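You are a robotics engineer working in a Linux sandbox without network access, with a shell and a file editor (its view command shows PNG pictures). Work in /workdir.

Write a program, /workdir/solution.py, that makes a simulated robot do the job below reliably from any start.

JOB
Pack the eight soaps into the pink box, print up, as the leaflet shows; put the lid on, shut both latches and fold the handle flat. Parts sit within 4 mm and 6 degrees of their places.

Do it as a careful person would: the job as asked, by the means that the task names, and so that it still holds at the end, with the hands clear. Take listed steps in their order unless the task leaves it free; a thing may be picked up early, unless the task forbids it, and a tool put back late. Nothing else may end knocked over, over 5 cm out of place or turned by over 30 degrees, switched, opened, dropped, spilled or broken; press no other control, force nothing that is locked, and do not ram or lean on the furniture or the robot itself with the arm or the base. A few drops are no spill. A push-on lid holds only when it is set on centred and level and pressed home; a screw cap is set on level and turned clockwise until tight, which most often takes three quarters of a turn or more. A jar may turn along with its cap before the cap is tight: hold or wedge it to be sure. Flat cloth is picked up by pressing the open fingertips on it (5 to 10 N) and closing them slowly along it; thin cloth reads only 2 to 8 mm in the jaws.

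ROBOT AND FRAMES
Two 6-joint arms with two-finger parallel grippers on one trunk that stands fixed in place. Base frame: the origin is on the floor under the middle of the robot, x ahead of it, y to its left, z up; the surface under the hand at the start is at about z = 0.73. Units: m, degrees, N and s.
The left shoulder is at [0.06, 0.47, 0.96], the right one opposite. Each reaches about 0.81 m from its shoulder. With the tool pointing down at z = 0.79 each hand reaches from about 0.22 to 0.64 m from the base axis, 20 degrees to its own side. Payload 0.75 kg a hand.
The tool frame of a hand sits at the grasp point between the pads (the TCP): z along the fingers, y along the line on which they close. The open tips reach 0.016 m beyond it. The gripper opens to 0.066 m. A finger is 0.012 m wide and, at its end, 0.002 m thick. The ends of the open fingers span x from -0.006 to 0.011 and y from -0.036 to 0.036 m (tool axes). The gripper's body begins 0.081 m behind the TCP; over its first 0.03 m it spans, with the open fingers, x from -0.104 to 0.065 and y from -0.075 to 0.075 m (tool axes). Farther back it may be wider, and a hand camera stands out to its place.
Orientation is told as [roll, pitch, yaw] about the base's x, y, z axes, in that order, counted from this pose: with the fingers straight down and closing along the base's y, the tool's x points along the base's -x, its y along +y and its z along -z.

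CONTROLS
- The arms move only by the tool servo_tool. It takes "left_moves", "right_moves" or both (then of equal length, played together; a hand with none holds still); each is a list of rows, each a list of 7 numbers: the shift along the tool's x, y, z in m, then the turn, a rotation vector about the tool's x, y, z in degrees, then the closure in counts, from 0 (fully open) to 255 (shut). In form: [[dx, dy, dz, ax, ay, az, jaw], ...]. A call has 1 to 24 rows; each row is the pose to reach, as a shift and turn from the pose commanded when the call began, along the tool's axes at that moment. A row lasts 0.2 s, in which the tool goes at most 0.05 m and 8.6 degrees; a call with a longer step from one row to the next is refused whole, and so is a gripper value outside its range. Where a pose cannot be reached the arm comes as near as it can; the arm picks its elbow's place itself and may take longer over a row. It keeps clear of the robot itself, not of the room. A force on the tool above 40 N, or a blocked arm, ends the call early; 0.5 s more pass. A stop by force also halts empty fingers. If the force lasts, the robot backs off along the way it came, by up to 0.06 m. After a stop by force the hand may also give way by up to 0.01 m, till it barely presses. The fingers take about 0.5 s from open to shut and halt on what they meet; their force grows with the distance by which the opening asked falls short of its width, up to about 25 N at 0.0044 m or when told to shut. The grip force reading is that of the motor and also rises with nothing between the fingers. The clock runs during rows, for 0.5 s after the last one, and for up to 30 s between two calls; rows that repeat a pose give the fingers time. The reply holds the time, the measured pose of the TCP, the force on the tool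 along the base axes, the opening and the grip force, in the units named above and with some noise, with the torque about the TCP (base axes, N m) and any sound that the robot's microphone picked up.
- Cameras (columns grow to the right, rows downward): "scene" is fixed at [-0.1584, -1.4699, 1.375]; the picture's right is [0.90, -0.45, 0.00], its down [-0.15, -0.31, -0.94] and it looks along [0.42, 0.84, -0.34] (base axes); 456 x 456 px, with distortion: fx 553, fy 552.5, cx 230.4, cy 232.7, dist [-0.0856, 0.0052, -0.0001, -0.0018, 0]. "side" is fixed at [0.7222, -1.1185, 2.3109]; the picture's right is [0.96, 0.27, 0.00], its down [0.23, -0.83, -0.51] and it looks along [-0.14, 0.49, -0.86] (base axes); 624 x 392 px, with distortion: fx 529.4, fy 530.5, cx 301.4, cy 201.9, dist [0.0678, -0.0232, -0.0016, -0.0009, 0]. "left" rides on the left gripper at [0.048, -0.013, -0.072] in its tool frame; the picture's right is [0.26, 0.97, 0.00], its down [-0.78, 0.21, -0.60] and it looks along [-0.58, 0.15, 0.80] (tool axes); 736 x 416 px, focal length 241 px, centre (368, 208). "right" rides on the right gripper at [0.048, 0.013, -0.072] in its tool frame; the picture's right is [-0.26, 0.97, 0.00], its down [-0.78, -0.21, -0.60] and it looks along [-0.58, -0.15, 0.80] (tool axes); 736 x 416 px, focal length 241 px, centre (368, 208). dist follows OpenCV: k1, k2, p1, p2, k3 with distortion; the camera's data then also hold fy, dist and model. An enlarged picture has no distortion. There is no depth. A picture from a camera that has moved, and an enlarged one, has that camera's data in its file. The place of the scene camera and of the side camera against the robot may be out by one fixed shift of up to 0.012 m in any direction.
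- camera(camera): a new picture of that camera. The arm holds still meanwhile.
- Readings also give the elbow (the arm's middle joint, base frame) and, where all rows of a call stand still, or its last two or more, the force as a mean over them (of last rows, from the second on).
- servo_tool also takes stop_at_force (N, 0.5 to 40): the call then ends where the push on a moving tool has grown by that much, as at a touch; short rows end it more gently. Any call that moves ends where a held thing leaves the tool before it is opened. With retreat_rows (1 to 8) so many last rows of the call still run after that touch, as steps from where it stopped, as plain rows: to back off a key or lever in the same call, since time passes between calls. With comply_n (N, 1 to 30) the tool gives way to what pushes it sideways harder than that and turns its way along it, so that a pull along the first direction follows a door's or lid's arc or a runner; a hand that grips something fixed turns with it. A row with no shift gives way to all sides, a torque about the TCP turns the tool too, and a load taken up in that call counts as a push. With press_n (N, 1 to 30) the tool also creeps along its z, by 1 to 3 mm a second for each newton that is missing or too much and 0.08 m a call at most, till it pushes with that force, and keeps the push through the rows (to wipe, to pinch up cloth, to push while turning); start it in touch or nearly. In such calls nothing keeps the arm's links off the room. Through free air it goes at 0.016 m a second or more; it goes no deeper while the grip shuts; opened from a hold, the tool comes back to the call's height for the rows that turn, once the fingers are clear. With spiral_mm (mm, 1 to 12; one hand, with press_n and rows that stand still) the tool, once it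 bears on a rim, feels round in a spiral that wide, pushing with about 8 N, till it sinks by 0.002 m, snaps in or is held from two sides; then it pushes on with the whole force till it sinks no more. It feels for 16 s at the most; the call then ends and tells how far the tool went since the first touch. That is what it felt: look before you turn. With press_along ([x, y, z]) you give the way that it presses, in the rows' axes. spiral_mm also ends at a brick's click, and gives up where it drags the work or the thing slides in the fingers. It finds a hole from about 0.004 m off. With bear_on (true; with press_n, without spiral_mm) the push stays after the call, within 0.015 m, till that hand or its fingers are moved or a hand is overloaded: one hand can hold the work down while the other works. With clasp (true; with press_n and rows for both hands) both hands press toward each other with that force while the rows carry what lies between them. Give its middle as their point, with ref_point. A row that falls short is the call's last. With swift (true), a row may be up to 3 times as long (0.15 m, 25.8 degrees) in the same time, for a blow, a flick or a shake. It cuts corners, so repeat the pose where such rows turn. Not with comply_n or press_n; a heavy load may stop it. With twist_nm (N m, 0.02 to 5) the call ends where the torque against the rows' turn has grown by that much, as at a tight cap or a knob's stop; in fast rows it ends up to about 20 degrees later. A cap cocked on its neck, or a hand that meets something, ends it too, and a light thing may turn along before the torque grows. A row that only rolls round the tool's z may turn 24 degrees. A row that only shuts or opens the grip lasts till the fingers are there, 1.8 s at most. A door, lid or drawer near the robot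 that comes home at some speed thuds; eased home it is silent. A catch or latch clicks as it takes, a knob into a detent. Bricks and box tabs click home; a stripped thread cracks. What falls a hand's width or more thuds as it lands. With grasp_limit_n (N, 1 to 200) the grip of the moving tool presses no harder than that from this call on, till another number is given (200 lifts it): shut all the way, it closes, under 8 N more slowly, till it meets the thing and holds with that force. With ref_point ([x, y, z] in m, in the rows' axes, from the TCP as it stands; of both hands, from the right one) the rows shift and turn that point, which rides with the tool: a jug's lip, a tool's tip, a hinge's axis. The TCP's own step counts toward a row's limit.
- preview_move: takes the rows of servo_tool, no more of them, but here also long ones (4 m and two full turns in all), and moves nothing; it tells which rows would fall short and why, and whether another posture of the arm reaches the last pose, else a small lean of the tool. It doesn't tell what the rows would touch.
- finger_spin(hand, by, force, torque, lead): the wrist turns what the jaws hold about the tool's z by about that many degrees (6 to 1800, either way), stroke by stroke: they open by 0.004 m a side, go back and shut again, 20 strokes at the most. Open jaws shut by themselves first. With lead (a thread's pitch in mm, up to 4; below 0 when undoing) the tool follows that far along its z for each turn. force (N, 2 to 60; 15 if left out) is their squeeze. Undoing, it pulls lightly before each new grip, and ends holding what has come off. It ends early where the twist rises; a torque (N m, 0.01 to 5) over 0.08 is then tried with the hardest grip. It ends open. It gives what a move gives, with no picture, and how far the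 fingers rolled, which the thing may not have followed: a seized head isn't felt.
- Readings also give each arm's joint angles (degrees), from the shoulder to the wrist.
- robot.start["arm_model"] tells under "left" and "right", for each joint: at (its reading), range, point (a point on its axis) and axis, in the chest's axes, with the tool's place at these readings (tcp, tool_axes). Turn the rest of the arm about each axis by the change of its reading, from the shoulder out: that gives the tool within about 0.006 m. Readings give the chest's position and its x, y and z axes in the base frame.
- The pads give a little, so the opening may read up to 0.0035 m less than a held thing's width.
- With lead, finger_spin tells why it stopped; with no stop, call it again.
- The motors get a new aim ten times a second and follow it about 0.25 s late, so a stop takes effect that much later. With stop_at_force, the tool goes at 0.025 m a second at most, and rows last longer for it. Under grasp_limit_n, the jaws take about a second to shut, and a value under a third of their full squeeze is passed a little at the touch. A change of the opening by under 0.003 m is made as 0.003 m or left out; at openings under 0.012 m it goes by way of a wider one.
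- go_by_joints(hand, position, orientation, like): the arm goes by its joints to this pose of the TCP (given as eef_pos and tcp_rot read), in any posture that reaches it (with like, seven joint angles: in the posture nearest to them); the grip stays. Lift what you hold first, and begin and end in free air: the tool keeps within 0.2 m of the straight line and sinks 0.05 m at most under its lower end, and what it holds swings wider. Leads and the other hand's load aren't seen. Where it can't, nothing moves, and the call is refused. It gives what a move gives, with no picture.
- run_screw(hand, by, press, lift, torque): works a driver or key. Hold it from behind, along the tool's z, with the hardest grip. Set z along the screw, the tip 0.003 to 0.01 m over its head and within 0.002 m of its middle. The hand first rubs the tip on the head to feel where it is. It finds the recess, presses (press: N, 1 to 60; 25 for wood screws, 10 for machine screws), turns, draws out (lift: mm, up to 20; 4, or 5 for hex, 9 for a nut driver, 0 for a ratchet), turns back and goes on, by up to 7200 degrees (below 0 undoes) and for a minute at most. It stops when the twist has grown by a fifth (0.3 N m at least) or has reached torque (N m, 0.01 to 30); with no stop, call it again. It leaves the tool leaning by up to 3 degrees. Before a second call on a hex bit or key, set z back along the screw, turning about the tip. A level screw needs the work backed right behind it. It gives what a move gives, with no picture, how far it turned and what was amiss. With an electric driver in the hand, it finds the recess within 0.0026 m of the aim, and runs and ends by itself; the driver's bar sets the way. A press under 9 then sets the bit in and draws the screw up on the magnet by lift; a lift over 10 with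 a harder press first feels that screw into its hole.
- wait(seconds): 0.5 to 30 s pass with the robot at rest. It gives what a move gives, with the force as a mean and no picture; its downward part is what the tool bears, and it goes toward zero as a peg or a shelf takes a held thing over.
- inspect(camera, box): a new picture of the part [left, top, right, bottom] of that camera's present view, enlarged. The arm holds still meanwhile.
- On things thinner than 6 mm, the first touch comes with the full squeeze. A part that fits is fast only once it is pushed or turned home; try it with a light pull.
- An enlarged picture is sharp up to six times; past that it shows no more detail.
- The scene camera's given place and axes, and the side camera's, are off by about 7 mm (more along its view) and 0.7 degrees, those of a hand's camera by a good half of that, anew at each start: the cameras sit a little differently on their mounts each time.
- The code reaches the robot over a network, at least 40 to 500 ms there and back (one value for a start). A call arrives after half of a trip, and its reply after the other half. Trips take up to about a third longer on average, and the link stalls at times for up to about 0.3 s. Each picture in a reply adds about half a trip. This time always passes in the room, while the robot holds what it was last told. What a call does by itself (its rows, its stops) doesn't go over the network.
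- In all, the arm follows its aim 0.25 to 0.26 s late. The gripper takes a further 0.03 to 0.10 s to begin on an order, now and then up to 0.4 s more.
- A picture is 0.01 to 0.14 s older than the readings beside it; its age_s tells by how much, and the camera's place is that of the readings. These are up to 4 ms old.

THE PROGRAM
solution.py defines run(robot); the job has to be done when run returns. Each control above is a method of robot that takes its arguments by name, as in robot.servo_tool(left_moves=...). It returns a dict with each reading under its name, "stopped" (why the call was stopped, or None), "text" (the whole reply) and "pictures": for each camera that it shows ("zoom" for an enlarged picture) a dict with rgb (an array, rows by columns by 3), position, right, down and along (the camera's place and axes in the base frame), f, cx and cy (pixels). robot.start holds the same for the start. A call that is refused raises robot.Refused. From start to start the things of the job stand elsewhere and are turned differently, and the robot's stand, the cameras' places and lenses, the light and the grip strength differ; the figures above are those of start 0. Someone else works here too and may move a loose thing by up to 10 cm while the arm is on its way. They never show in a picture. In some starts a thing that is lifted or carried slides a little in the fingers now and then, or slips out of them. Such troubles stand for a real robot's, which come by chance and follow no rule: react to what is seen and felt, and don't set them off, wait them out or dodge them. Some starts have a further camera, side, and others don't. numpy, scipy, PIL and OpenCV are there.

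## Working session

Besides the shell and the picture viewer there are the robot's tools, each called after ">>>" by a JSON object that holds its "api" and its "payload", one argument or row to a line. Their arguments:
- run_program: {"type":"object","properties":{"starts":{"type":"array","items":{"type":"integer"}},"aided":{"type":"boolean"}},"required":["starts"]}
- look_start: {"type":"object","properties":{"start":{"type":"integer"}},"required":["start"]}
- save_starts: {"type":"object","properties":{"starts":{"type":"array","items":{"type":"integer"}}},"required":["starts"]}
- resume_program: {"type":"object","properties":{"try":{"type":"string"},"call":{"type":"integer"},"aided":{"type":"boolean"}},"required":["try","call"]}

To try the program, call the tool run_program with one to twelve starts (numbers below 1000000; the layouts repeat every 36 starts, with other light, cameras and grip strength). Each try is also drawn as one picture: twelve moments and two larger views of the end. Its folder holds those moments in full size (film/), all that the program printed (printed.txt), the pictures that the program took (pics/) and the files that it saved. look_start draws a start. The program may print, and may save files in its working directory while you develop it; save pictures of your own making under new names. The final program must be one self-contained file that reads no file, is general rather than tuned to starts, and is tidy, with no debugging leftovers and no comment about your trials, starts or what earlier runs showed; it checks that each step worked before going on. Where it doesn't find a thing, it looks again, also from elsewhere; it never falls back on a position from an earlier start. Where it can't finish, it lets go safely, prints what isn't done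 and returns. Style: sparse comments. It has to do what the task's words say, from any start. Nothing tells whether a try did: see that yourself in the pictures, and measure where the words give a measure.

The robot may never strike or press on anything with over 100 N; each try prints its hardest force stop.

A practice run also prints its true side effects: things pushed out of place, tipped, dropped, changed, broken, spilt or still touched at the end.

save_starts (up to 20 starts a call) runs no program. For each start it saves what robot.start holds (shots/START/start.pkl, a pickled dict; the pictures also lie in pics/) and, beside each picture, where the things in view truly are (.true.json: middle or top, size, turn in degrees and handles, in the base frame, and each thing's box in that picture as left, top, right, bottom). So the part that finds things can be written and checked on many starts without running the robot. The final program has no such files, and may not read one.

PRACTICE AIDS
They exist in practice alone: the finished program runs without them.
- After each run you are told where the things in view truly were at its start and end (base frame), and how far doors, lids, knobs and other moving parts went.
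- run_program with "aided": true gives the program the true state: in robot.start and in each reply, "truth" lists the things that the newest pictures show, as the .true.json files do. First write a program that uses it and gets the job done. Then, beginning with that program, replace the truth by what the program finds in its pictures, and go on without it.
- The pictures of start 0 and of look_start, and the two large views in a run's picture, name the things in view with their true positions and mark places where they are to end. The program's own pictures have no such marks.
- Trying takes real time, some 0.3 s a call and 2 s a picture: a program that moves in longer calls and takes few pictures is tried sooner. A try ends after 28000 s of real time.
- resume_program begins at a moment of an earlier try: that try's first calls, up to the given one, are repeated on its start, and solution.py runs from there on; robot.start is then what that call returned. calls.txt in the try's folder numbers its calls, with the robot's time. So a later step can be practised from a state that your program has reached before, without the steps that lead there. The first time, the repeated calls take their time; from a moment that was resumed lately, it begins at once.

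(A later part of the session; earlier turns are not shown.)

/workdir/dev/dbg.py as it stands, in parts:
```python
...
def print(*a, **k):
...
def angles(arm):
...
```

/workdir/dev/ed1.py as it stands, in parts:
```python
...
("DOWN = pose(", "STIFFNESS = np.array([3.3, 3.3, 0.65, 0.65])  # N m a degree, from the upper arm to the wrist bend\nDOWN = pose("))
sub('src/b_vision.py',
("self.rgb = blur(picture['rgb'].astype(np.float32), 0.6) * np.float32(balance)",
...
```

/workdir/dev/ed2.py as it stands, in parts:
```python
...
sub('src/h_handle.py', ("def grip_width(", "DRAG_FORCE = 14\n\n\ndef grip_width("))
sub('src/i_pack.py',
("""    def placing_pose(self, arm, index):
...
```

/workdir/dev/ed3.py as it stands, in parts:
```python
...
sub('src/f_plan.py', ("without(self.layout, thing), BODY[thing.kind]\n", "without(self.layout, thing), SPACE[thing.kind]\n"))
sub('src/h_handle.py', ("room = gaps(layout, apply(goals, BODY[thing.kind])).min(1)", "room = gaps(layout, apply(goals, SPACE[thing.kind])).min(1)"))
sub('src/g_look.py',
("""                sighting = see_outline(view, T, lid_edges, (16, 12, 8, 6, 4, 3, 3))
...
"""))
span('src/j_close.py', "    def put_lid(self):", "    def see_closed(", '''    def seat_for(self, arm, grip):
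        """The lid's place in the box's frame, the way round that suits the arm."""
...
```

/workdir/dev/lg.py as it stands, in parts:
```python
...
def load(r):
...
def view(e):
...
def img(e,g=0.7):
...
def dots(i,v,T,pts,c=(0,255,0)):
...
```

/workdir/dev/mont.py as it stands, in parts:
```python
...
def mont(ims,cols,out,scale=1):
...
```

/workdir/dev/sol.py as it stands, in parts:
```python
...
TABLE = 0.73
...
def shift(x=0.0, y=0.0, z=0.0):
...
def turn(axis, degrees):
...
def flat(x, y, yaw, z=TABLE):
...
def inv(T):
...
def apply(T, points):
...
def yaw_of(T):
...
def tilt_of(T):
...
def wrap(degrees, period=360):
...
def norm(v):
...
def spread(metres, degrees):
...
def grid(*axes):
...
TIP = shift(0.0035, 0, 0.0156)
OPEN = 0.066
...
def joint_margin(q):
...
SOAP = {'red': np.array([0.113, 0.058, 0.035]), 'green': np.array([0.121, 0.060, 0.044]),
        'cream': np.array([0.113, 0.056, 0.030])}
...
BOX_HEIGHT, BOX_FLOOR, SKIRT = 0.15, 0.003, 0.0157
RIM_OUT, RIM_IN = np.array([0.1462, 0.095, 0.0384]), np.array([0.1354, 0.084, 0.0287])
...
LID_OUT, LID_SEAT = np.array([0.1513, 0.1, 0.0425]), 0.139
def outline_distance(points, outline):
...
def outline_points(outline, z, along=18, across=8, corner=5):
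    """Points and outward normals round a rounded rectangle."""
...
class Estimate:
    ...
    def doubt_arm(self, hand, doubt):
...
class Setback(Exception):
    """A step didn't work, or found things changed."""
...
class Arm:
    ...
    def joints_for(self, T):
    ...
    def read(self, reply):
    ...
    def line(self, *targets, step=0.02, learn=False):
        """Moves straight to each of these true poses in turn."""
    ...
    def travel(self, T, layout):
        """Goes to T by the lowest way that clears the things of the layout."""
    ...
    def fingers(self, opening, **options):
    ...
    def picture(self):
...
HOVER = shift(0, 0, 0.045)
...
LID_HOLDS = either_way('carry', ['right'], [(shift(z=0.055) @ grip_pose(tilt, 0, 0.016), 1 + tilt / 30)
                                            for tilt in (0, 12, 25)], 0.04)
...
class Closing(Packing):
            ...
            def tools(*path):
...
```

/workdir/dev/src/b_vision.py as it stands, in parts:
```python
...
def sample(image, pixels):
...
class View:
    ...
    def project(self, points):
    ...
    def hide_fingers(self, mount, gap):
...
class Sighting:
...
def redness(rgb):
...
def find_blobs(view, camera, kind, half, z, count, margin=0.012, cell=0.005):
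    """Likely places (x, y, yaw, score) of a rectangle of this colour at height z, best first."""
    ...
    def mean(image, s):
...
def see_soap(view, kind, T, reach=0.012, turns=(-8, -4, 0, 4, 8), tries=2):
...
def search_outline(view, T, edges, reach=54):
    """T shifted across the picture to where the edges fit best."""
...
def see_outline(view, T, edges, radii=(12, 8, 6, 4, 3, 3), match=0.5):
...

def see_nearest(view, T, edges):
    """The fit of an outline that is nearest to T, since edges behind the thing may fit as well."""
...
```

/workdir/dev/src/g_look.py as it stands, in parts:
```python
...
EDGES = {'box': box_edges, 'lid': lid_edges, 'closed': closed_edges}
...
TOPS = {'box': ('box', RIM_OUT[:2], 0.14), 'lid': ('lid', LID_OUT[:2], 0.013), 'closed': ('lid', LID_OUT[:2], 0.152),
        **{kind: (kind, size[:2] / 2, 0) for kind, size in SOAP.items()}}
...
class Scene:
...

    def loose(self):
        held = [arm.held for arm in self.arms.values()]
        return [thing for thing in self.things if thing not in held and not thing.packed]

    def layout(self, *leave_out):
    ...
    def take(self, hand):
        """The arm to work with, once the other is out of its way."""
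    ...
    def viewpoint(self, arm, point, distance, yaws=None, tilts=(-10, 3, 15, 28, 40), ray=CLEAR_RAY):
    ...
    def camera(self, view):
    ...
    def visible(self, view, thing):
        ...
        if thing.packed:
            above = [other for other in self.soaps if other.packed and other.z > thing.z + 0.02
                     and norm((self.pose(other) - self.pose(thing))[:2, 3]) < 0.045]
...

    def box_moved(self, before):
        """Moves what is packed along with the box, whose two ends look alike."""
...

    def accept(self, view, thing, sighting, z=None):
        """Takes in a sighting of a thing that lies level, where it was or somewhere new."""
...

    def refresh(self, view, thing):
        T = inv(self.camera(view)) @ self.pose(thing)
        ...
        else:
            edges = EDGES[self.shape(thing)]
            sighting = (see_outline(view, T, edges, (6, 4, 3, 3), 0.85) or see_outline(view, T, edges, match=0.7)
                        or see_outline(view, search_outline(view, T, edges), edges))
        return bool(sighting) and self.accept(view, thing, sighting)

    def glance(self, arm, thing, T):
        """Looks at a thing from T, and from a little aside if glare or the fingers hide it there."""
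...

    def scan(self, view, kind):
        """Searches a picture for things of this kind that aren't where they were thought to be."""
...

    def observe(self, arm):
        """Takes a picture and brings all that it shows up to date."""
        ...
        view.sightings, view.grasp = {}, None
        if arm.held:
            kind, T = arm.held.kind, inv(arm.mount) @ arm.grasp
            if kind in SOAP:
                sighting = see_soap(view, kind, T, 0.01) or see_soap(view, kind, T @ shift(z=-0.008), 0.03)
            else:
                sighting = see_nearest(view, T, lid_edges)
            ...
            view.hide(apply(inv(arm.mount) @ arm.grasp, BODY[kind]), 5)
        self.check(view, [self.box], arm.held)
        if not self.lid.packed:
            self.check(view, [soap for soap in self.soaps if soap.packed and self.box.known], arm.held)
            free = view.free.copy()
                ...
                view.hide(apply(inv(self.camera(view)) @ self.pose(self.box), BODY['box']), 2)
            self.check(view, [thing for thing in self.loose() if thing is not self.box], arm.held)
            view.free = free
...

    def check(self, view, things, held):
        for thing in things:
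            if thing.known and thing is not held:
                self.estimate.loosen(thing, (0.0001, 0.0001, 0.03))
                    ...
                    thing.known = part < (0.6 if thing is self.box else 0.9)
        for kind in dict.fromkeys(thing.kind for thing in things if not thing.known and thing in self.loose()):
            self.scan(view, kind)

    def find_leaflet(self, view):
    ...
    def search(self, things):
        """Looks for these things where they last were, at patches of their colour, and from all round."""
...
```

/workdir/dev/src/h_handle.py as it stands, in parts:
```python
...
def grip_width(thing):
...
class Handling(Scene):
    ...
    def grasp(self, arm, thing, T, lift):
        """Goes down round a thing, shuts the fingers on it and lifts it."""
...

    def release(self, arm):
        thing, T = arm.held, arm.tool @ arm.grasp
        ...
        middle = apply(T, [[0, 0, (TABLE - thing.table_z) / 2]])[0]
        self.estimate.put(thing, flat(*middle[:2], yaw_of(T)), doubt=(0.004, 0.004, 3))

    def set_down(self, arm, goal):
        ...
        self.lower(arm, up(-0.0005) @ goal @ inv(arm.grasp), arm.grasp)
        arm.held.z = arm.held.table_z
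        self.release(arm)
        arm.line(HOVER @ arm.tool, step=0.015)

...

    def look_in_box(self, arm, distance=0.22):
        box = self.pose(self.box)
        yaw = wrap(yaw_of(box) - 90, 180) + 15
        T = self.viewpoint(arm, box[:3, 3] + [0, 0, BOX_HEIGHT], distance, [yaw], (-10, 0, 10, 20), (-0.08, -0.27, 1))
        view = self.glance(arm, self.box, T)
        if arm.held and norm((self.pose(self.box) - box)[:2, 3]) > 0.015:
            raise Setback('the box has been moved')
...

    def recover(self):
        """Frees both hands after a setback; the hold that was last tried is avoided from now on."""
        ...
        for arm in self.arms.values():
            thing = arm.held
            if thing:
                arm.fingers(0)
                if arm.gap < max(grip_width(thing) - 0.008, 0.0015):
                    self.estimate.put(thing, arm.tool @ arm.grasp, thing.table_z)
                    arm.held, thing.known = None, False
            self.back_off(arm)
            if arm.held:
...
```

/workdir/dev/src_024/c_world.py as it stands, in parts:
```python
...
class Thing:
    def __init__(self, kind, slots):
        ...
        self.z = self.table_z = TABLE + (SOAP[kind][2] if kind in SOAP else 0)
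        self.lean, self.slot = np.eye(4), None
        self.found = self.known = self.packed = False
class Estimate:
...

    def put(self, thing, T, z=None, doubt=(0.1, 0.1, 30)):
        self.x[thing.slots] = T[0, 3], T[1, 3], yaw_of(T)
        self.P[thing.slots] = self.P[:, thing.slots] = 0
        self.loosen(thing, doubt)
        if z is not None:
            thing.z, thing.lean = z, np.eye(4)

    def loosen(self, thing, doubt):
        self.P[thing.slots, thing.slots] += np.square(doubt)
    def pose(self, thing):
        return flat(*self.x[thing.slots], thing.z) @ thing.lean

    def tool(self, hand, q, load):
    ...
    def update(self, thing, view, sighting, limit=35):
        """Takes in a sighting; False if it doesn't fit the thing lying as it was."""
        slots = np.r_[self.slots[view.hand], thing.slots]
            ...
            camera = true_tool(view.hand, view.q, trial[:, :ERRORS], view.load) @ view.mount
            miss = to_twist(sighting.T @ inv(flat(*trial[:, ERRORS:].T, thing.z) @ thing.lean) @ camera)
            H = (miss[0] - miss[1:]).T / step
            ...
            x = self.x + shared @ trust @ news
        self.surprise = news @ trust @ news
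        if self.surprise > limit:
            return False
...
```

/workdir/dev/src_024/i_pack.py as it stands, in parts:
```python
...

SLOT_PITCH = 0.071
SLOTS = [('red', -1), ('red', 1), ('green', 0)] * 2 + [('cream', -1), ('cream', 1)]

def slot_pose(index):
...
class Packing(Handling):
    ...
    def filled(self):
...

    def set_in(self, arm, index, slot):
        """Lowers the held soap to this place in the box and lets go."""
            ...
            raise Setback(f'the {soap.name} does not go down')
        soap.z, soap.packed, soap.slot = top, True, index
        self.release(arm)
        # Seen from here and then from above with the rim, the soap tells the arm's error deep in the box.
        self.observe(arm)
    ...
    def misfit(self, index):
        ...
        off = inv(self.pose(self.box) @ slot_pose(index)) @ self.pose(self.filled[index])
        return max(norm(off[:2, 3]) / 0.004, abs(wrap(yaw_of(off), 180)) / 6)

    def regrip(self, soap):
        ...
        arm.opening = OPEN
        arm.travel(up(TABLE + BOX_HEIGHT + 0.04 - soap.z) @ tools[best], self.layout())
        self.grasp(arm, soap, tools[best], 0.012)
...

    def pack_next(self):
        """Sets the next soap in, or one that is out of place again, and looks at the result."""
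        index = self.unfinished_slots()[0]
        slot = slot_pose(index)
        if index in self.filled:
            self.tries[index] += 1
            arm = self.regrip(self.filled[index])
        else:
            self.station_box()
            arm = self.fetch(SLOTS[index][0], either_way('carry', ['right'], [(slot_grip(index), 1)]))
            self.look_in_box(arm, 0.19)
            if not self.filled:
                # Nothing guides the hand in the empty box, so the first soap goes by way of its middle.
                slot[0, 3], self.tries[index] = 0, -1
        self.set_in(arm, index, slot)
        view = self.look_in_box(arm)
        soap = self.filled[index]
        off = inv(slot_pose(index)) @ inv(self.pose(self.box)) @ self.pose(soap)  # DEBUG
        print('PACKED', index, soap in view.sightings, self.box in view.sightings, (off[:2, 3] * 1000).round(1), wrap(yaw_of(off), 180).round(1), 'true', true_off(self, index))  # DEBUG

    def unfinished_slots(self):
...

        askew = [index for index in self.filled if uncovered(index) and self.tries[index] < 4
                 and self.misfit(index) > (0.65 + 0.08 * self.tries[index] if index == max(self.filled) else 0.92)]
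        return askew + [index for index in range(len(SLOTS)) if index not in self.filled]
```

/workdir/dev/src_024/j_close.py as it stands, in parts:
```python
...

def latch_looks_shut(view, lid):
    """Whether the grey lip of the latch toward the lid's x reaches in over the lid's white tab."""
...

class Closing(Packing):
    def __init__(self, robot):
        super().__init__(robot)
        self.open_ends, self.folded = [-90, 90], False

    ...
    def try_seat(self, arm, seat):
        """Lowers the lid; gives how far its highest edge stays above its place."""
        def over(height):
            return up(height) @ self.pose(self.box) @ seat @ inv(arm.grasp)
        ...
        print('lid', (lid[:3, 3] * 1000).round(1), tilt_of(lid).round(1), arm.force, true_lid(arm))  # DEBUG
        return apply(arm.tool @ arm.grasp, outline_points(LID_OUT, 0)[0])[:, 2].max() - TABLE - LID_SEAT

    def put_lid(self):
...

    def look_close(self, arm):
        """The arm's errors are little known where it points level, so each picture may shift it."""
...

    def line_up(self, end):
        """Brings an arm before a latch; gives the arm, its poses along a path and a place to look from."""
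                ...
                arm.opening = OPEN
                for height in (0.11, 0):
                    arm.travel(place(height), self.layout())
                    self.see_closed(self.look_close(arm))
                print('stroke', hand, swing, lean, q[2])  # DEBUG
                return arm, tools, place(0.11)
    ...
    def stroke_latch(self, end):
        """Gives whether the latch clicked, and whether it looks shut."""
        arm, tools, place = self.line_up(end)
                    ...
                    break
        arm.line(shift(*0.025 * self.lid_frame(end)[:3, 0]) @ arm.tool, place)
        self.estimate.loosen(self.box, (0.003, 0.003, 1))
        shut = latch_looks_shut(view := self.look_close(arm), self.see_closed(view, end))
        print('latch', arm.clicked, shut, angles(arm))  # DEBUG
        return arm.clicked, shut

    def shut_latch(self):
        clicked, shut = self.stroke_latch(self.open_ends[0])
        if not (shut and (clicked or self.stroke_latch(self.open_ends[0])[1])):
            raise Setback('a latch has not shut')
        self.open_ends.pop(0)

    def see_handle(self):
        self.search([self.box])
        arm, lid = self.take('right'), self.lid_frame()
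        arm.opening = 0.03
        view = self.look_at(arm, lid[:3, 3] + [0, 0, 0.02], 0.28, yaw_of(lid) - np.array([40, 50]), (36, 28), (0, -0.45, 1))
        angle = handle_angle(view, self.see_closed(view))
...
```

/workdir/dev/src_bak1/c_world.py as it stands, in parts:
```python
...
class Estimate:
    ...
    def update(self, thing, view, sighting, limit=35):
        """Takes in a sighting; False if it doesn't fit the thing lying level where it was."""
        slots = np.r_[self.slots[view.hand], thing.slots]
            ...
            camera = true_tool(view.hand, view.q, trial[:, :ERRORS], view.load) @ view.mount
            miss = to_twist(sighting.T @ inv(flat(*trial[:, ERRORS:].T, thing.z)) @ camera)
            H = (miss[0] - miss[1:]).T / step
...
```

```bash
cd /workdir/dev && grep -h "^PACKED" ../runs/02[24]*/log.txt | awk '{print $3,$4}' | sort | uniq -c; cat > t46.py <<'E'
from lg import *
import re
rows=[]; out=[]
for d in sorted(glob.glob('/workdir/runs/02[24]*')):
    r=os.path.basename(d); txt=open(d+'/log.txt').read()
    ns=[int(n) for n in re.findall(r'\[(\d+)\] . sees b.*\nsurprise',txt)]
    if not ns: continue
    L=load(r)
    for n in ns:
        e=L[n]; v=view(e); T=[s[1] for s in e['seen'] if s[0]==0][0]; eye=inv(T)[:3,3]
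        if eye[2]<.2: continue
        T=T@turn('z',180*(eye[0]<0)); W=e['cam']@T; p=apply(W,[[.16,0,.13]])[0]
        tr=[t for t in e['truth'] if 'latch' in t['name'] and norm(np.array(t['centre'])-p)<.08]
        if not tr: continue
        pts=grid([.154,.158,.1606],np.linspace(-.02,.02,9),[.135]); px=v.project(apply(T,pts)); ok=sample(v.free,px)>.99
        red=redness(sample(v.rgb,px)).ravel()[ok.ravel()]
        rows.append((tr[0]['now'],r[-3:],n,int(ok.sum()),round(float(np.median(red)),3) if ok.any() else None))
        if 1<tr[0]['now']<160 or len(out)<4:
            i=img(e); dots(i,v,T,pts); c=px.mean(0).astype(int); out.append(cv2.resize(i[max(c[1]-60,0):c[1]+60,c[0]-80:c[0]+80],(480,360)))
for x in sorted(rows): print(x,end='; ')
mont(out[:9],3,'/workdir/pics/m.png',.9)
E
python t46.py
```

```text
      1 False True
    160 True True
(0.0, '101', 466, 11, -0.029); (0.0, '101', 492, 13, -0.01); (0.0, '101', 574, 15, -0.026); (0.0, '101', 625, 15, -0.009); (0.0, '102', 467, 12, -0.022); (0.0, '102', 513, 17, -0.001); (0.0, '103', 500, 5, -0.015); (0.0, '103', 502, 8, -0.02); (0.0, '103', 529, 11, -0.017); (0.0, '103', 531, 7, -0.014); (0.0, '103', 557, 10, -0.014); (0.0, '103', 588, 13, -0.002); (0.0, '105', 596, 15, -0.004); (0.0, '105', 624, 11, -0.002); (0.0, '108', 457, 12, -0.02); (0.0, '108', 487, 18, -0.007); (0.0, '109', 475, 10, -0.004); (0.0, '109', 504, 7, 0.0); (0.0, '110', 735, 12, -0.017); (0.0, '110', 763, 12, -0.018); (0.0, '110', 766, 15, -0.015); (0.0, '110', 776, 10, -0.015); (0.0, '110', 786, 12, -0.015); (0.0, '110', 796, 12, -0.015); (0.0, '110', 807, 9, -0.016); (0.0, '111', 499, 10, -0.015); (0.0, '111', 529, 15, -0.0); (0.0, '111', 532, 15, 0.005); (0.0, '111', 543, 6, 0.005); (0.0, '111', 575, 15, 0.003); (0.0, '111', 578, 14, 0.006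); (0.0, '111', 589, 6, -0.003); (0.0, '111', 600, 5, 0.011); (0.0, '111', 627, 12, 0.007); (0.0, '111', 630, 15, -0.001); (0.0, '111', 640, 3, 0.007); (0.0, '112', 374, 8, -0.03); (0.0, '112', 403, 12, -0.001); (0.0, '113', 474, 12, -0.012); (0.0, '113', 500, 10, 0.002); (0.0, '115', 546, 14, -0.017); (0.0, '115', 603, 12, 0.002); (0.0, '125', 556, 16, -0.015); (0.0, '125', 614, 7, 0.004); (0.0, '131', 502, 21, -0.015); (0.0, '131', 557, 17, 0.002); (44.7, '101', 597, 15, -0.009); (44.7, '101', 599, 18, -0.007); (121.3, '125', 584, 9, 0.107); (121.3, '125', 587, 8, 0.107); (124.9, '102', 489, 12, 0.11); (124.9, '102', 491, 16, 0.115); (128.7, '131', 527, 15, 0.117); (128.7, '131', 530, 15, 0.11); (135.7, '115', 575, 10, 0.11); (135.7, '115', 578, 13, 0.109); (167.7, '101', 551, 12, 0.101); (167.7, '101', 577, 6, 0.107); (167.7, '103', 560, 8, 0.101); (167.7, '109', 478, 6, 0.114); (167.7, '110', 710, 16, 0.108); (167.7, '110', 738, 12, 0.093); (167.7, '115', 521, 19, 0.088); (167.7, '115', 550, 0, None); (167.8, '101', 469, 5, 0.102); (167.8, '102', 470, 3, 0.092); (167.8, '103', 476, 8, 0.111); (167.8, '105', 570, 12, 0.118); (167.8, '105', 599, 3, 0.109); (167.8, '109', 449, 9, 0.119); (167.8, '111', 503, 8, 0.111); (167.8, '125', 560, 3, 0.112); (167.8, '131', 477, 18, 0.097); (167.8, '131', 506, 6, 0.114); (167.9, '101', 441, 12, 0.097); (167.9, '102', 439, 11, 0.107); (167.9, '108', 432, 9, 0.113); (167.9, '108', 461, 4, 0.098); (167.9, '111', 476, 11, 0.107); (167.9, '112', 349, 9, 0.09); (167.9, '112', 378, 3, 0.107); (167.9, '113', 447, 9, 0.11); (167.9, '113', 477, 6, 0.107); (167.9, '125', 531, 10, 0.094); 
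```

View /workdir/pics/m.png

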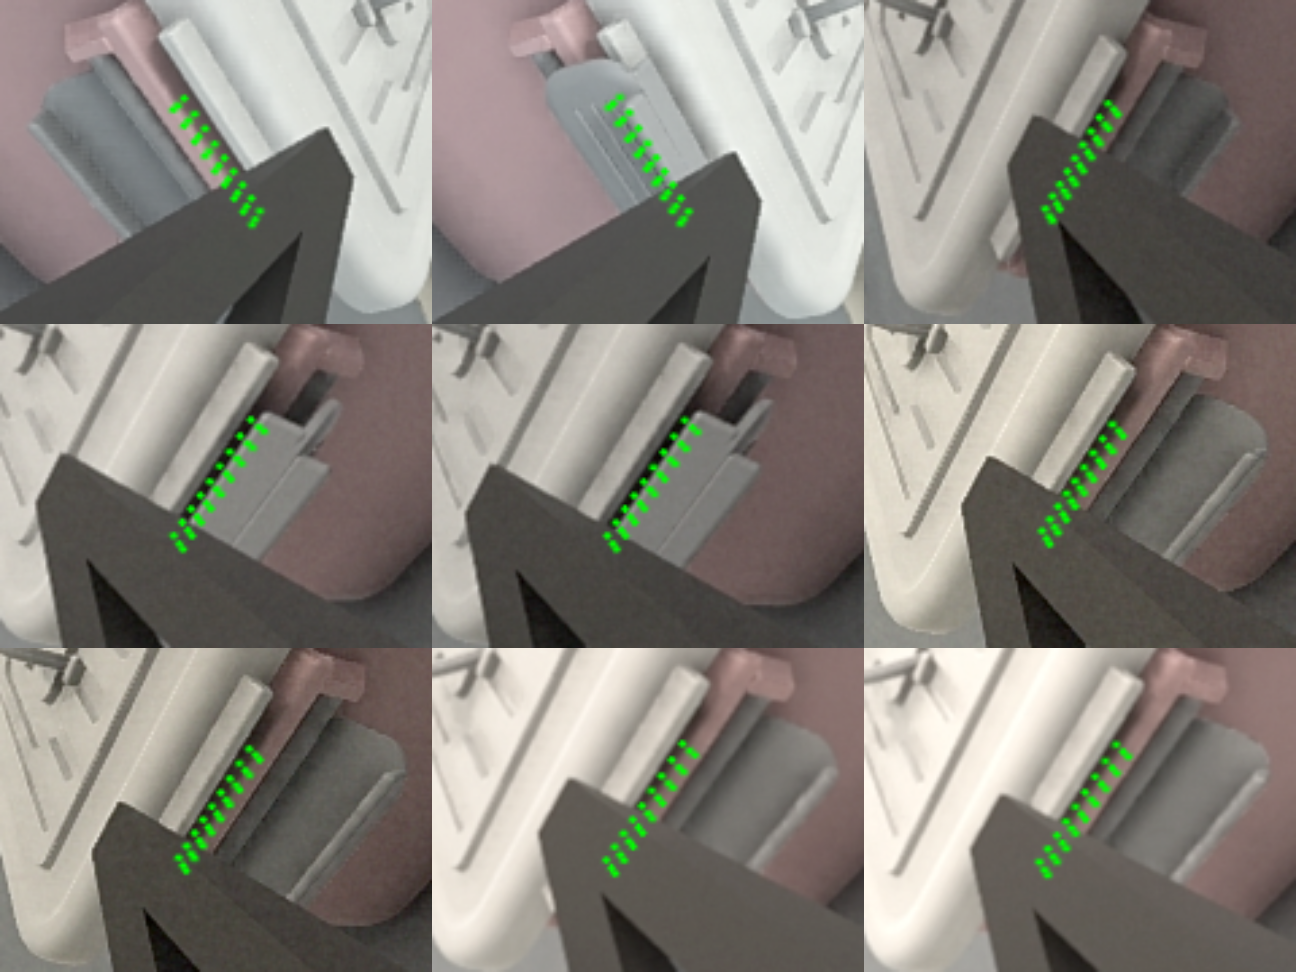

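```bash
cd /workdir/dev && python - <<'E'
from sub import *
# ---- world
span('src/c_world.py','    def put(self','    def loosen','''    def put(self, thing, T, z=None, doubt=(0.1, 0.1, 30)):
        self.x[thing.slots] = T[0, 3], T[1, 3], yaw_of(T)
        self.P[thing.slots] = self.P[:, thing.slots] = 0
        self.loosen(thing, doubt)
        thing.z, thing.lean = z or thing.z, None

''')
sub('src/c_world.py',
('self.lean, self.slot = np.eye(4), None','self.lean = self.slot = None'),
('''        return flat(*self.x[thing.slots], thing.z) @ thing.lean
''','''        level = flat(*self.x[thing.slots], thing.z)
        return level if thing.lean is None else level @ thing.lean
'''),
('thing.z) @ thing.lean) @ camera)','thing.z)) @ camera)'),
('''if it doesn't fit the thing lying as it was''','''if it doesn't fit the thing lying level where it was'''),
('''        self.surprise = news @ trust @ news
        if self.surprise > limit:''','''        self.surprise = news @ trust @ news  # DEBUG
        if news @ trust @ news > limit:'''))
# ---- look
span('src/g_look.py','    def accept(self','    def refresh','''    def accept(self, view, thing, sighting):
        """Takes in a sighting of a thing: where it was, level at a new place, or propped up on something."""
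        estimate, before, seen = self.estimate, self.pose(thing), self.camera(view) @ sighting.T
        if not (thing.known and thing.lean is None and estimate.update(thing, view, sighting)):
            saved = estimate.x.copy(), estimate.P.copy(), thing.lean
            estimate.put(thing, seen)
            if not estimate.update(thing, view, sighting):
                propped = 5 < tilt_of(seen) < 50 or (abs(seen[2, 3] - thing.z) > 0.012 and tilt_of(seen) < 50)
                if not (propped and thing.kind in SOAP and sighting.match > 0.75 and sighting.seen > 0.6):
                    estimate.x, estimate.P, thing.lean = saved
                    return False
                thing.lean = inv(self.pose(thing)) @ seen
            if thing is self.box:
                self.box_moved(before)
        thing.found = thing.known = True
        view.sightings[thing] = sighting
        return True

''')
span('src/g_look.py','    def scan(self','    def observe','''    def scan(self, view, things, z):
        """Searches a picture at this height for things of one kind that aren't where they were thought to be."""
        kind, shape, before = things[0].kind, self.shape(things[0]), self.camera(view)
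        colour, half, top = TOPS[shape]
        blobs = find_blobs(view, before, colour, half, z + top, *((6, 0.012) if kind in SOAP else (2, 0.03)))
        self.patches += [(score, kind, (x, y)) for x, y, _, score in blobs if score > 0.3]
        for x, y, yaw, _ in sorted(blobs, key=lambda blob: norm(blob[:2] - before[:2, 3]) * (kind in SOAP)):
            T = inv(before) @ flat(x, y, yaw, z)
            if kind in SOAP:
                sighting = see_soap(view, kind, T, 0.014, np.add.outer([0, 180], [-12, -6, 0, 6, 12]).ravel())
            else:
                sighting = see_outline(view, T, EDGES[shape], (24, 16, 12, 8, 6, 4, 3, 3))
            if not sighting or sighting.seen < 0.5 or norm(sighting.T[:3, 3]) > 0.65:
                continue
            place = (self.camera(view) @ sighting.T)[:3, 3]
            if things[0].packed and not self.over_box(place):
                continue
            away = {thing: norm((self.pose(thing)[:3, 3] - place) * [1, 1, 2 * thing.packed]) for thing in things}
            options = ([thing for thing in things if thing.known and away[thing] < 0.045]
                       or [thing for thing in things if not thing.known])
            if options and min(options, key=away.get) not in view.sightings:
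                self.accept(view, min(options, key=away.get), sighting)

''')
sub('src/g_look.py',
('''        for kind in dict.fromkeys(thing.kind for thing in things if not thing.known and thing in self.loose()):
            self.scan(view, kind)
''','''        things = [thing for thing in things if thing not in self.held()]
        for lost in {thing.kind: thing for thing in things if not thing.known}.values():
            for rise in (0, 0.03, -0.03) if lost.packed else (0,):
                if not lost.known:
                    self.scan(view, [thing for thing in things if thing.kind == lost.kind], lost.z + rise)
'''),
('''    def loose(self):
        held = [arm.held for arm in self.arms.values()]
        return [thing for thing in self.things if thing not in held and not thing.packed]
''','''    def held(self):
        return [arm.held for arm in self.arms.values() if arm.held]

    def loose(self):
        return [thing for thing in self.things if thing not in self.held() and not thing.packed]

    def over_box(self, point):
        return outline_distance(apply(inv(self.pose(self.box)), [point]), RIM_IN)[0] < 0
'''),
('self.check(view, [self.box], arm.held)','self.check(view, [self.box])'),
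('if soap.packed and self.box.known], arm.held)','if soap.packed and self.box.known])'),
('if thing is not self.box], arm.held)','if thing is not self.box])'),
('def check(self, view, things, held):','def check(self, view, things):'),
('if thing.known and thing is not held:','if thing.known:'),
('''        things = [thing for thing in things if thing not in self.held()]
''',''),
('''            above = [other for other in self.soaps if other.packed and other.z > thing.z + 0.02''','''            above = [other for other in self.soaps if other.packed and other.known and other.z > thing.z + 0.02'''))
# ---- handle
sub('src/h_handle.py',
('def release(self, arm):','def release(self, arm, z):'),
('yaw_of(T)), doubt=(0.004, 0.004, 3))','yaw_of(T)), z, (0.004, 0.004, 3))'),
('''        arm.held.z = arm.held.table_z
        self.release(arm)
''','''        self.release(arm, arm.held.table_z)
'''),
('''    def recover(self):''','''    def write_off(self, arm):
        """What the hand held has fallen and has to be found again."""
        thing, arm.held = arm.held, None
        self.estimate.put(thing, arm.tool @ arm.grasp, thing.table_z)
        thing.known = False

    def recover(self):'''),
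('''            thing = arm.held
            if thing:
                arm.fingers(0)
                if arm.gap < max(grip_width(thing) - 0.008, 0.0015):
                    self.estimate.put(thing, arm.tool @ arm.grasp, thing.table_z)
                    arm.held, thing.known = None, False
''','''            if arm.held:
                arm.fingers(0)
                if arm.gap < max(grip_width(arm.held) - 0.008, 0.0015):
                    self.write_off(arm)
'''))
# ---- pack
sub('src/i_pack.py',
('''        soap.z, soap.packed, soap.slot = top, True, index
        self.release(arm)
''','''        soap.packed = True
        self.release(arm, top)
'''),
('def set_in(self, arm, index, slot):','def set_in(self, arm, slot):'),
('self.set_in(arm, index, slot)','self.set_in(arm, slot)'),
('''        return max(norm(off[:2, 3]) / 0.004, abs(wrap(yaw_of(off), 180)) / 6)
''','''        return max(norm(off[:3, 3]) / 0.004, abs(wrap(yaw_of(off), 180)) / 6, tilt_of(off) / 6)

    def write_off(self, arm):
        thing = arm.held
        super().write_off(arm)
        if thing.slot is not None and self.over_box(self.pose(thing)[:3, 3]):
            thing.packed, thing.z = True, TABLE + slot_pose(thing.slot)[2, 3]

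    def see_packed(self, soap):
        """Looks into the box, from other places too if need be, till this soap shows."""
        arm = self.take('right')
        arm.opening = OPEN
        for distance, aside in ((0.22, 0), (0.17, 30), (0.19, -30), (0.26, 0)):
            if soap in self.look_in_box(arm, distance, aside).sightings:
                return
            soap.known = False
        soap.packed, soap.z = False, soap.table_z
        raise Setback(f'a {soap.name} is not seen in the box')
'''),
('''        arm.travel(up(TABLE + BOX_HEIGHT + 0.04 - soap.z) @ tools[best], self.layout())''','''        arm.travel(up(TABLE + BOX_HEIGHT + 0.04 - here[2, 3]) @ tools[best], self.layout())'''),
('''        if index in self.filled:
            self.tries[index] += 1
            arm = self.regrip(self.filled[index])
''','''        if index in self.filled:
            if self.tries[index] > 8:
                raise Setback(f'a {self.filled[index].name} does not stay in its place')
            self.tries[index] += 1
            arm = self.regrip(self.filled[index])
'''),
('''            self.look_in_box(arm, 0.19)
''','''            arm.held.slot = index
            self.look_in_box(arm, 0.19)
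'''),
('''        view = self.look_in_box(arm)
        soap = self.filled[index]
        off = inv(slot_pose(index)) @ inv(self.pose(self.box)) @ self.pose(soap)  # DEBUG
        print('PACKED', index, soap in view.sightings, self.box in view.sightings, ''','''        self.see_packed(self.filled[index])
        off = inv(slot_pose(index)) @ inv(self.pose(self.box)) @ self.pose(self.filled[index])  # DEBUG
        print('PACKED', index, '''),
('''        askew = [index for index in self.filled if uncovered(index) and self.tries[index] < 4
                 and self.misfit(index) > (0.65 + 0.08 * self.tries[index] if index == max(self.filled) else 0.92)]
''','''        def allowed(index):
            tries = self.tries[index]
            return 2 if tries > 5 else min(0.65 + 0.08 * tries, 0.92) if index == max(self.filled) else 0.92

        askew = [index for index in self.filled if uncovered(index) and self.misfit(index) > allowed(index)]
'''),
('''    def pack_next(self):
        """Sets the next soap in, or one that is out of place again, and looks at the result."""
''','''    def pack_next(self):
        """Sets the next soap in, or one that is out of place again, and looks at the result."""
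        for soap in self.filled.values():
            if not (soap.known and self.box.known):
                self.search([self.box])
                return self.see_packed(soap if not soap.known else self.filled[max(self.filled)])
'''))
sub('src/h_handle.py',
('def look_in_box(self, arm, distance=0.22):','def look_in_box(self, arm, distance=0.22, aside=0):'),
('yaw = wrap(yaw_of(box) - 90, 180) + 15','yaw = wrap(yaw_of(box) - 90, 180) + 15 + aside'))
E
sed -n '/def pack_next/,$p' src/i_pack.py
```

```text
    def pack_next(self):
        """Sets the next soap in, or one that is out of place again, and looks at the result."""
        for soap in self.filled.values():
            if not (soap.known and self.box.known):
                self.search([self.box])
                return self.see_packed(soap if not soap.known else self.filled[max(self.filled)])
        index = self.unfinished_slots()[0]
        slot = slot_pose(index)
        if index in self.filled:
            if self.tries[index] > 8:
                raise Setback(f'a {self.filled[index].name} does not stay in its place')
            self.tries[index] += 1
            arm = self.regrip(self.filled[index])
        else:
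            self.station_box()
            arm = self.fetch(SLOTS[index][0], either_way('carry', ['right'], [(slot_grip(index), 1)]))
            arm.held.slot = index
            self.look_in_box(arm, 0.19)
            if not self.filled:
                # Nothing guides the hand in the empty box, so the first soap goes by way of its middle.
                slot[0, 3], self.tries[index] = 0, -1
        self.set_in(arm, slot)
        self.see_packed(self.filled[index])
        off = inv(slot_pose(index)) @ inv(self.pose(self.box)) @ self.pose(self.filled[index])  # DEBUG
        print('PACKED', index, (off[:2, 3] * 1000).round(1), wrap(yaw_of(off), 180).round(1), 'true', true_off(self, index))  # DEBUG

    def unfinished_slots(self):
        def uncovered(index):
            return not any(other > index and SLOTS[other][1] == SLOTS[index][1] for other in self.filled)

        def allowed(index):
            tries = self.tries[index]
            return 2 if tries > 5 else min(0.65 + 0.08 * tries, 0.92) if index == max(self.filled) else 0.92

        askew = [index for index in self.filled if uncovered(index) and self.misfit(index) > allowed(index)]
        return askew + [index for index in range(len(SLOTS)) if index not in self.filled]
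```

```bash
cd /workdir/dev && python - <<'E'
from sub import *
sub('src/i_pack.py',
('''        for soap in self.filled.values():
            if not (soap.known and self.box.known):
                self.search([self.box])
                return self.see_packed(soap if not soap.known else self.filled[max(self.filled)])
        index = self.unfinished_slots()[0]
        slot = slot_pose(index)
        if index in self.filled:
''','''        self.search([self.box])
        index = self.unfinished_slots()[0]
        slot = slot_pose(index)
        if index in self.filled:
            if not self.filled[index].known:
                return self.see_packed(self.filled[index])
'''),
('''        askew = [index for index in self.filled if uncovered(index) and self.misfit(index) > allowed(index)]
''','''        askew = [index for index, soap in self.filled.items()
                 if uncovered(index) and (not soap.known or self.misfit(index) > allowed(index))]
'''),
('for distance, aside in ((0.22, 0), (0.17, 30), (0.19, -30), (0.26, 0)):','for distance, aside in BOX_VIEWS:'),
('''SLOT_PITCH = 0.071
''','''BOX_VIEWS = ((0.22, 0), (0.17, 30), (0.19, -30), (0.26, 0))
SLOT_PITCH = 0.071
'''))
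span('src/h_handle.py','    def look_in_box','        if arm.held and norm','''    def box_view(self, arm, distance, aside):
        box = self.pose(self.box)
        yaw = wrap(yaw_of(box) - 90, 180) + 15 + aside
        return self.viewpoint(arm, box[:3, 3] + [0, 0, BOX_HEIGHT], distance, [yaw], (-10, 0, 10, 20), (-0.08, -0.27, 1))

    def look_in_box(self, arm, distance=0.22, aside=0):
        box = self.pose(self.box)
        view = self.glance(arm, self.box, self.box_view(arm, distance, aside))
''')
sub('src/g_look.py',
('''            edges = EDGES[self.shape(thing)]
            sighting = (see_outline(view, T, edges, (6, 4, 3, 3), 0.85) or see_outline(view, T, edges, match=0.7)
                        or see_outline(view, search_outline(view, T, edges), edges))
''','''            sighting = follow_outline(view, T, EDGES[self.shape(thing)])
'''))
sub('src/b_vision.py',('''def see_nearest(''','''def follow_outline(view, T, edges):
    return (see_outline(view, T, edges, (6, 4, 3, 3), 0.85) or see_outline(view, T, edges, match=0.7)
            or see_outline(view, search_outline(view, T, edges), edges))


def see_nearest('''))
span('src/j_close.py','def latch_looks_shut','class Closing','''def flap_hangs(view, lid):
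    """Whether the pink bar behind the latch toward the lid's x shows; None if the fingers hide the place."""
    bar = view.project(apply(lid @ LATCH_HINGE, grid([-0.004, 0, 0.0026], np.linspace(-0.02, 0.02, 9), [0.009])))
    shown = sample(view.free, bar) > 0.99
    return bool(np.median(redness(sample(view.rgb, bar))[shown]) > 0.05) if shown.sum() > 2 else None


def lid_rise(lid):
    """How far the highest edge of a lid stands above its place on the box."""
    return apply(lid, outline_points(LID_OUT, 0)[0])[:, 2].max() - TABLE - LID_SEAT


''')
sub('src/j_close.py',
('self.open_ends, self.folded = [-90, 90], False','self.seated, self.open_ends, self.folded = False, [-90, 90], False'),
('''        """Lowers the lid; gives how far its highest edge stays above its place."""
''','''        """Lowers the lid; gives how high it stays."""
'''),
('''        return apply(arm.tool @ arm.grasp, outline_points(LID_OUT, 0)[0])[:, 2].max() - TABLE - LID_SEAT
''','''        return lid_rise(arm.tool @ arm.grasp)
'''),
('''        self.release(arm)
        arm.line(up(0.06) @ arm.tool, step=0.015)
        arm.opening = OPEN
        self.look_in_box(arm, 0.25)
''','''        self.release(arm, TABLE + LID_SEAT)
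        arm.line(up(0.06) @ arm.tool, step=0.015)

    def write_off(self, arm):
        thing = arm.held
        super().write_off(arm)
        if thing is self.lid and self.over_box(self.pose(thing)[:3, 3]):
            thing.packed = True

    def check_lid(self):
        """Looks whether the lid lies flat on the box, and takes it off again if not."""
        arm = self.take('right')
        arm.opening = OPEN
        for distance, aside in BOX_VIEWS:
            arm.travel(self.box_view(arm, distance + 0.03, aside), self.layout())
            view = arm.picture()
            view.hide_fingers(arm.mount, arm.gap)
            sighting = follow_outline(view, inv(self.camera(view)) @ self.lid_frame(), lid_edges)
            if sighting:
                break
        else:
            self.lid.packed, self.lid.known, self.lid.z = False, False, TABLE
            raise Setback('the lid is not seen on the box')
        lid = self.camera(view) @ sighting.T
        print('lid rise', round(lid_rise(lid) * 1000, 1), tilt_of(lid).round(1), sighting.match)  # DEBUG
        if lid_rise(lid) > 0.007:
            self.estimate.put(self.lid, lid)
            self.lid.lean, arm.opening = inv(self.pose(self.lid)) @ lid, LID_HOLDS[0].opening
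            T = max((lid @ hold.grip for hold in LID_HOLDS[:2]), key=lambda T: joint_margin(arm.joints_for(T)))
            arm.travel(HOVER @ T, self.layout())
            self.grasp(arm, self.lid, T, 0.04)
            raise Setback('the lid lay askew')
        self.seated = True
        self.look_in_box(arm, 0.25)
'''),
('''                for height in (0.11, 0):
                    arm.travel(place(height), self.layout())
                    self.see_closed(self.look_close(arm))
''','''                self.look_close(arm, place(0.11), place(0.14), place(0.08))
                arm.travel(place(0), self.layout())
                self.look_close(arm)
'''),
('''        arm.line(shift(*0.025 * self.lid_frame(end)[:3, 0]) @ arm.tool, place)
        self.estimate.loosen(self.box, (0.003, 0.003, 1))
        shut = latch_looks_shut(view := self.look_close(arm), self.see_closed(view, end))
        print('latch', arm.clicked, shut, angles(arm))  # DEBUG
        return arm.clicked, shut
''','''        arm.line(shift(*0.025 * self.lid_frame(end)[:3, 0]) @ arm.tool, place)
        self.estimate.loosen(self.box, (0.003, 0.003, 1))
        view = self.look_close(arm)
        hangs = flap_hangs(view, self.see_closed(view, end)) if self.box in view.sightings else None
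        print('latch', arm.clicked, hangs, angles(arm))  # DEBUG
        return arm.clicked, not arm.clicked if hangs is None else hangs
'''),
('"""Gives whether the latch clicked, and whether it looks shut."""','"""Gives whether the latch clicked, and whether its flap still hangs."""'))
span('src/j_close.py','    def shut_latch','    def see_handle','''    def shut_latch(self):
        """A latch clicks as it takes; one that stays up through three silent strokes was shut already."""
        for _ in range(3):
            clicked, hangs = self.stroke_latch(self.open_ends[0])
            if hangs:
                raise Setback('a latch has not shut')
            if clicked:
                break
        self.open_ends.pop(0)

''')
span('src/j_close.py','    def look_close','    def line_up','''    def look_close(self, arm, *places):
        """The arm's errors are little known where it points level, so each picture may shift it."""
        for place in places or [None]:
            if place is not None:
                arm.travel(place, self.layout())
            self.estimate.doubt_arm(arm.hand, spread(0.003, 0.4))
            a = inv(self.pose(self.box)) @ arm.tool @ TIP  # DEBUG
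            view = self.observe(arm)
            print('surprise', round(self.estimate.surprise), ((inv(self.pose(self.box)) @ arm.tool @ TIP - a)[:3, 3] * 1000).round(1))  # DEBUG
            if self.box in view.sightings or not places:
                return view
        return self.see_closed(view)

''')
E
sed -n '/def see_closed/,/def stroke_latch/p' src/j_close.py
```

```text
    def see_closed(self, view, end=90):
        """The lid's frame as this picture's camera sees it."""
        if self.box not in view.sightings:
            self.box.known = False
            raise Setback('the box is not where it was')
        return view.sightings[self.box].T @ inv(self.pose(self.box)) @ self.lid_frame(end)

    def look_close(self, arm, *places):
        """The arm's errors are little known where it points level, so each picture may shift it."""
        for place in places or [None]:
            if place is not None:
                arm.travel(place, self.layout())
            self.estimate.doubt_arm(arm.hand, spread(0.003, 0.4))
            a = inv(self.pose(self.box)) @ arm.tool @ TIP  # DEBUG
            view = self.observe(arm)
            print('surprise', round(self.estimate.surprise), ((inv(self.pose(self.box)) @ arm.tool @ TIP - a)[:3, 3] * 1000).round(1))  # DEBUG
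            if self.box in view.sightings or not places:
                return view
        return self.see_closed(view)

    def line_up(self, end):
        """Brings an arm before a latch; gives the arm, its poses along a path and a place to look from."""
        self.search([self.box])
        others = self.layout(self.box, self.lid)
        for swing, lean, hand in itertools.product((0, 10, -10, 20, -20, 30, -30, 42, -42), (88, 80), HANDS):
            def tools(*path):
                return latch_tools(self.lid_frame(end) @ LATCH_HINGE, end, lean, swing, path)

            def place(height):
                return up(height) @ tools(UNDER_FLAP)[0] @ shift(0.03, 0, -0.075)

            way = np.concatenate([[place(0.11), place(0)], tools(UNDER_FLAP, *LIFT)])
            q = self.arms[hand].joints_for(way)
            if joint_margin(q).min() > 3 and q[:, 2].min() > 20 and gaps(others, apply(way, gripper_points(OPEN))).min() > 0.015:
                arm = self.take(hand)
                arm.opening = OPEN
                self.look_close(arm, place(0.11), place(0.14), place(0.08))
                arm.travel(place(0), self.layout())
                self.look_close(arm)
                print('stroke', hand, swing, lean, q[2])  # DEBUG
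                return arm, tools, place(0.11)
        raise Setback('a latch is out of reach')

    def stroke_latch(self, end):
```

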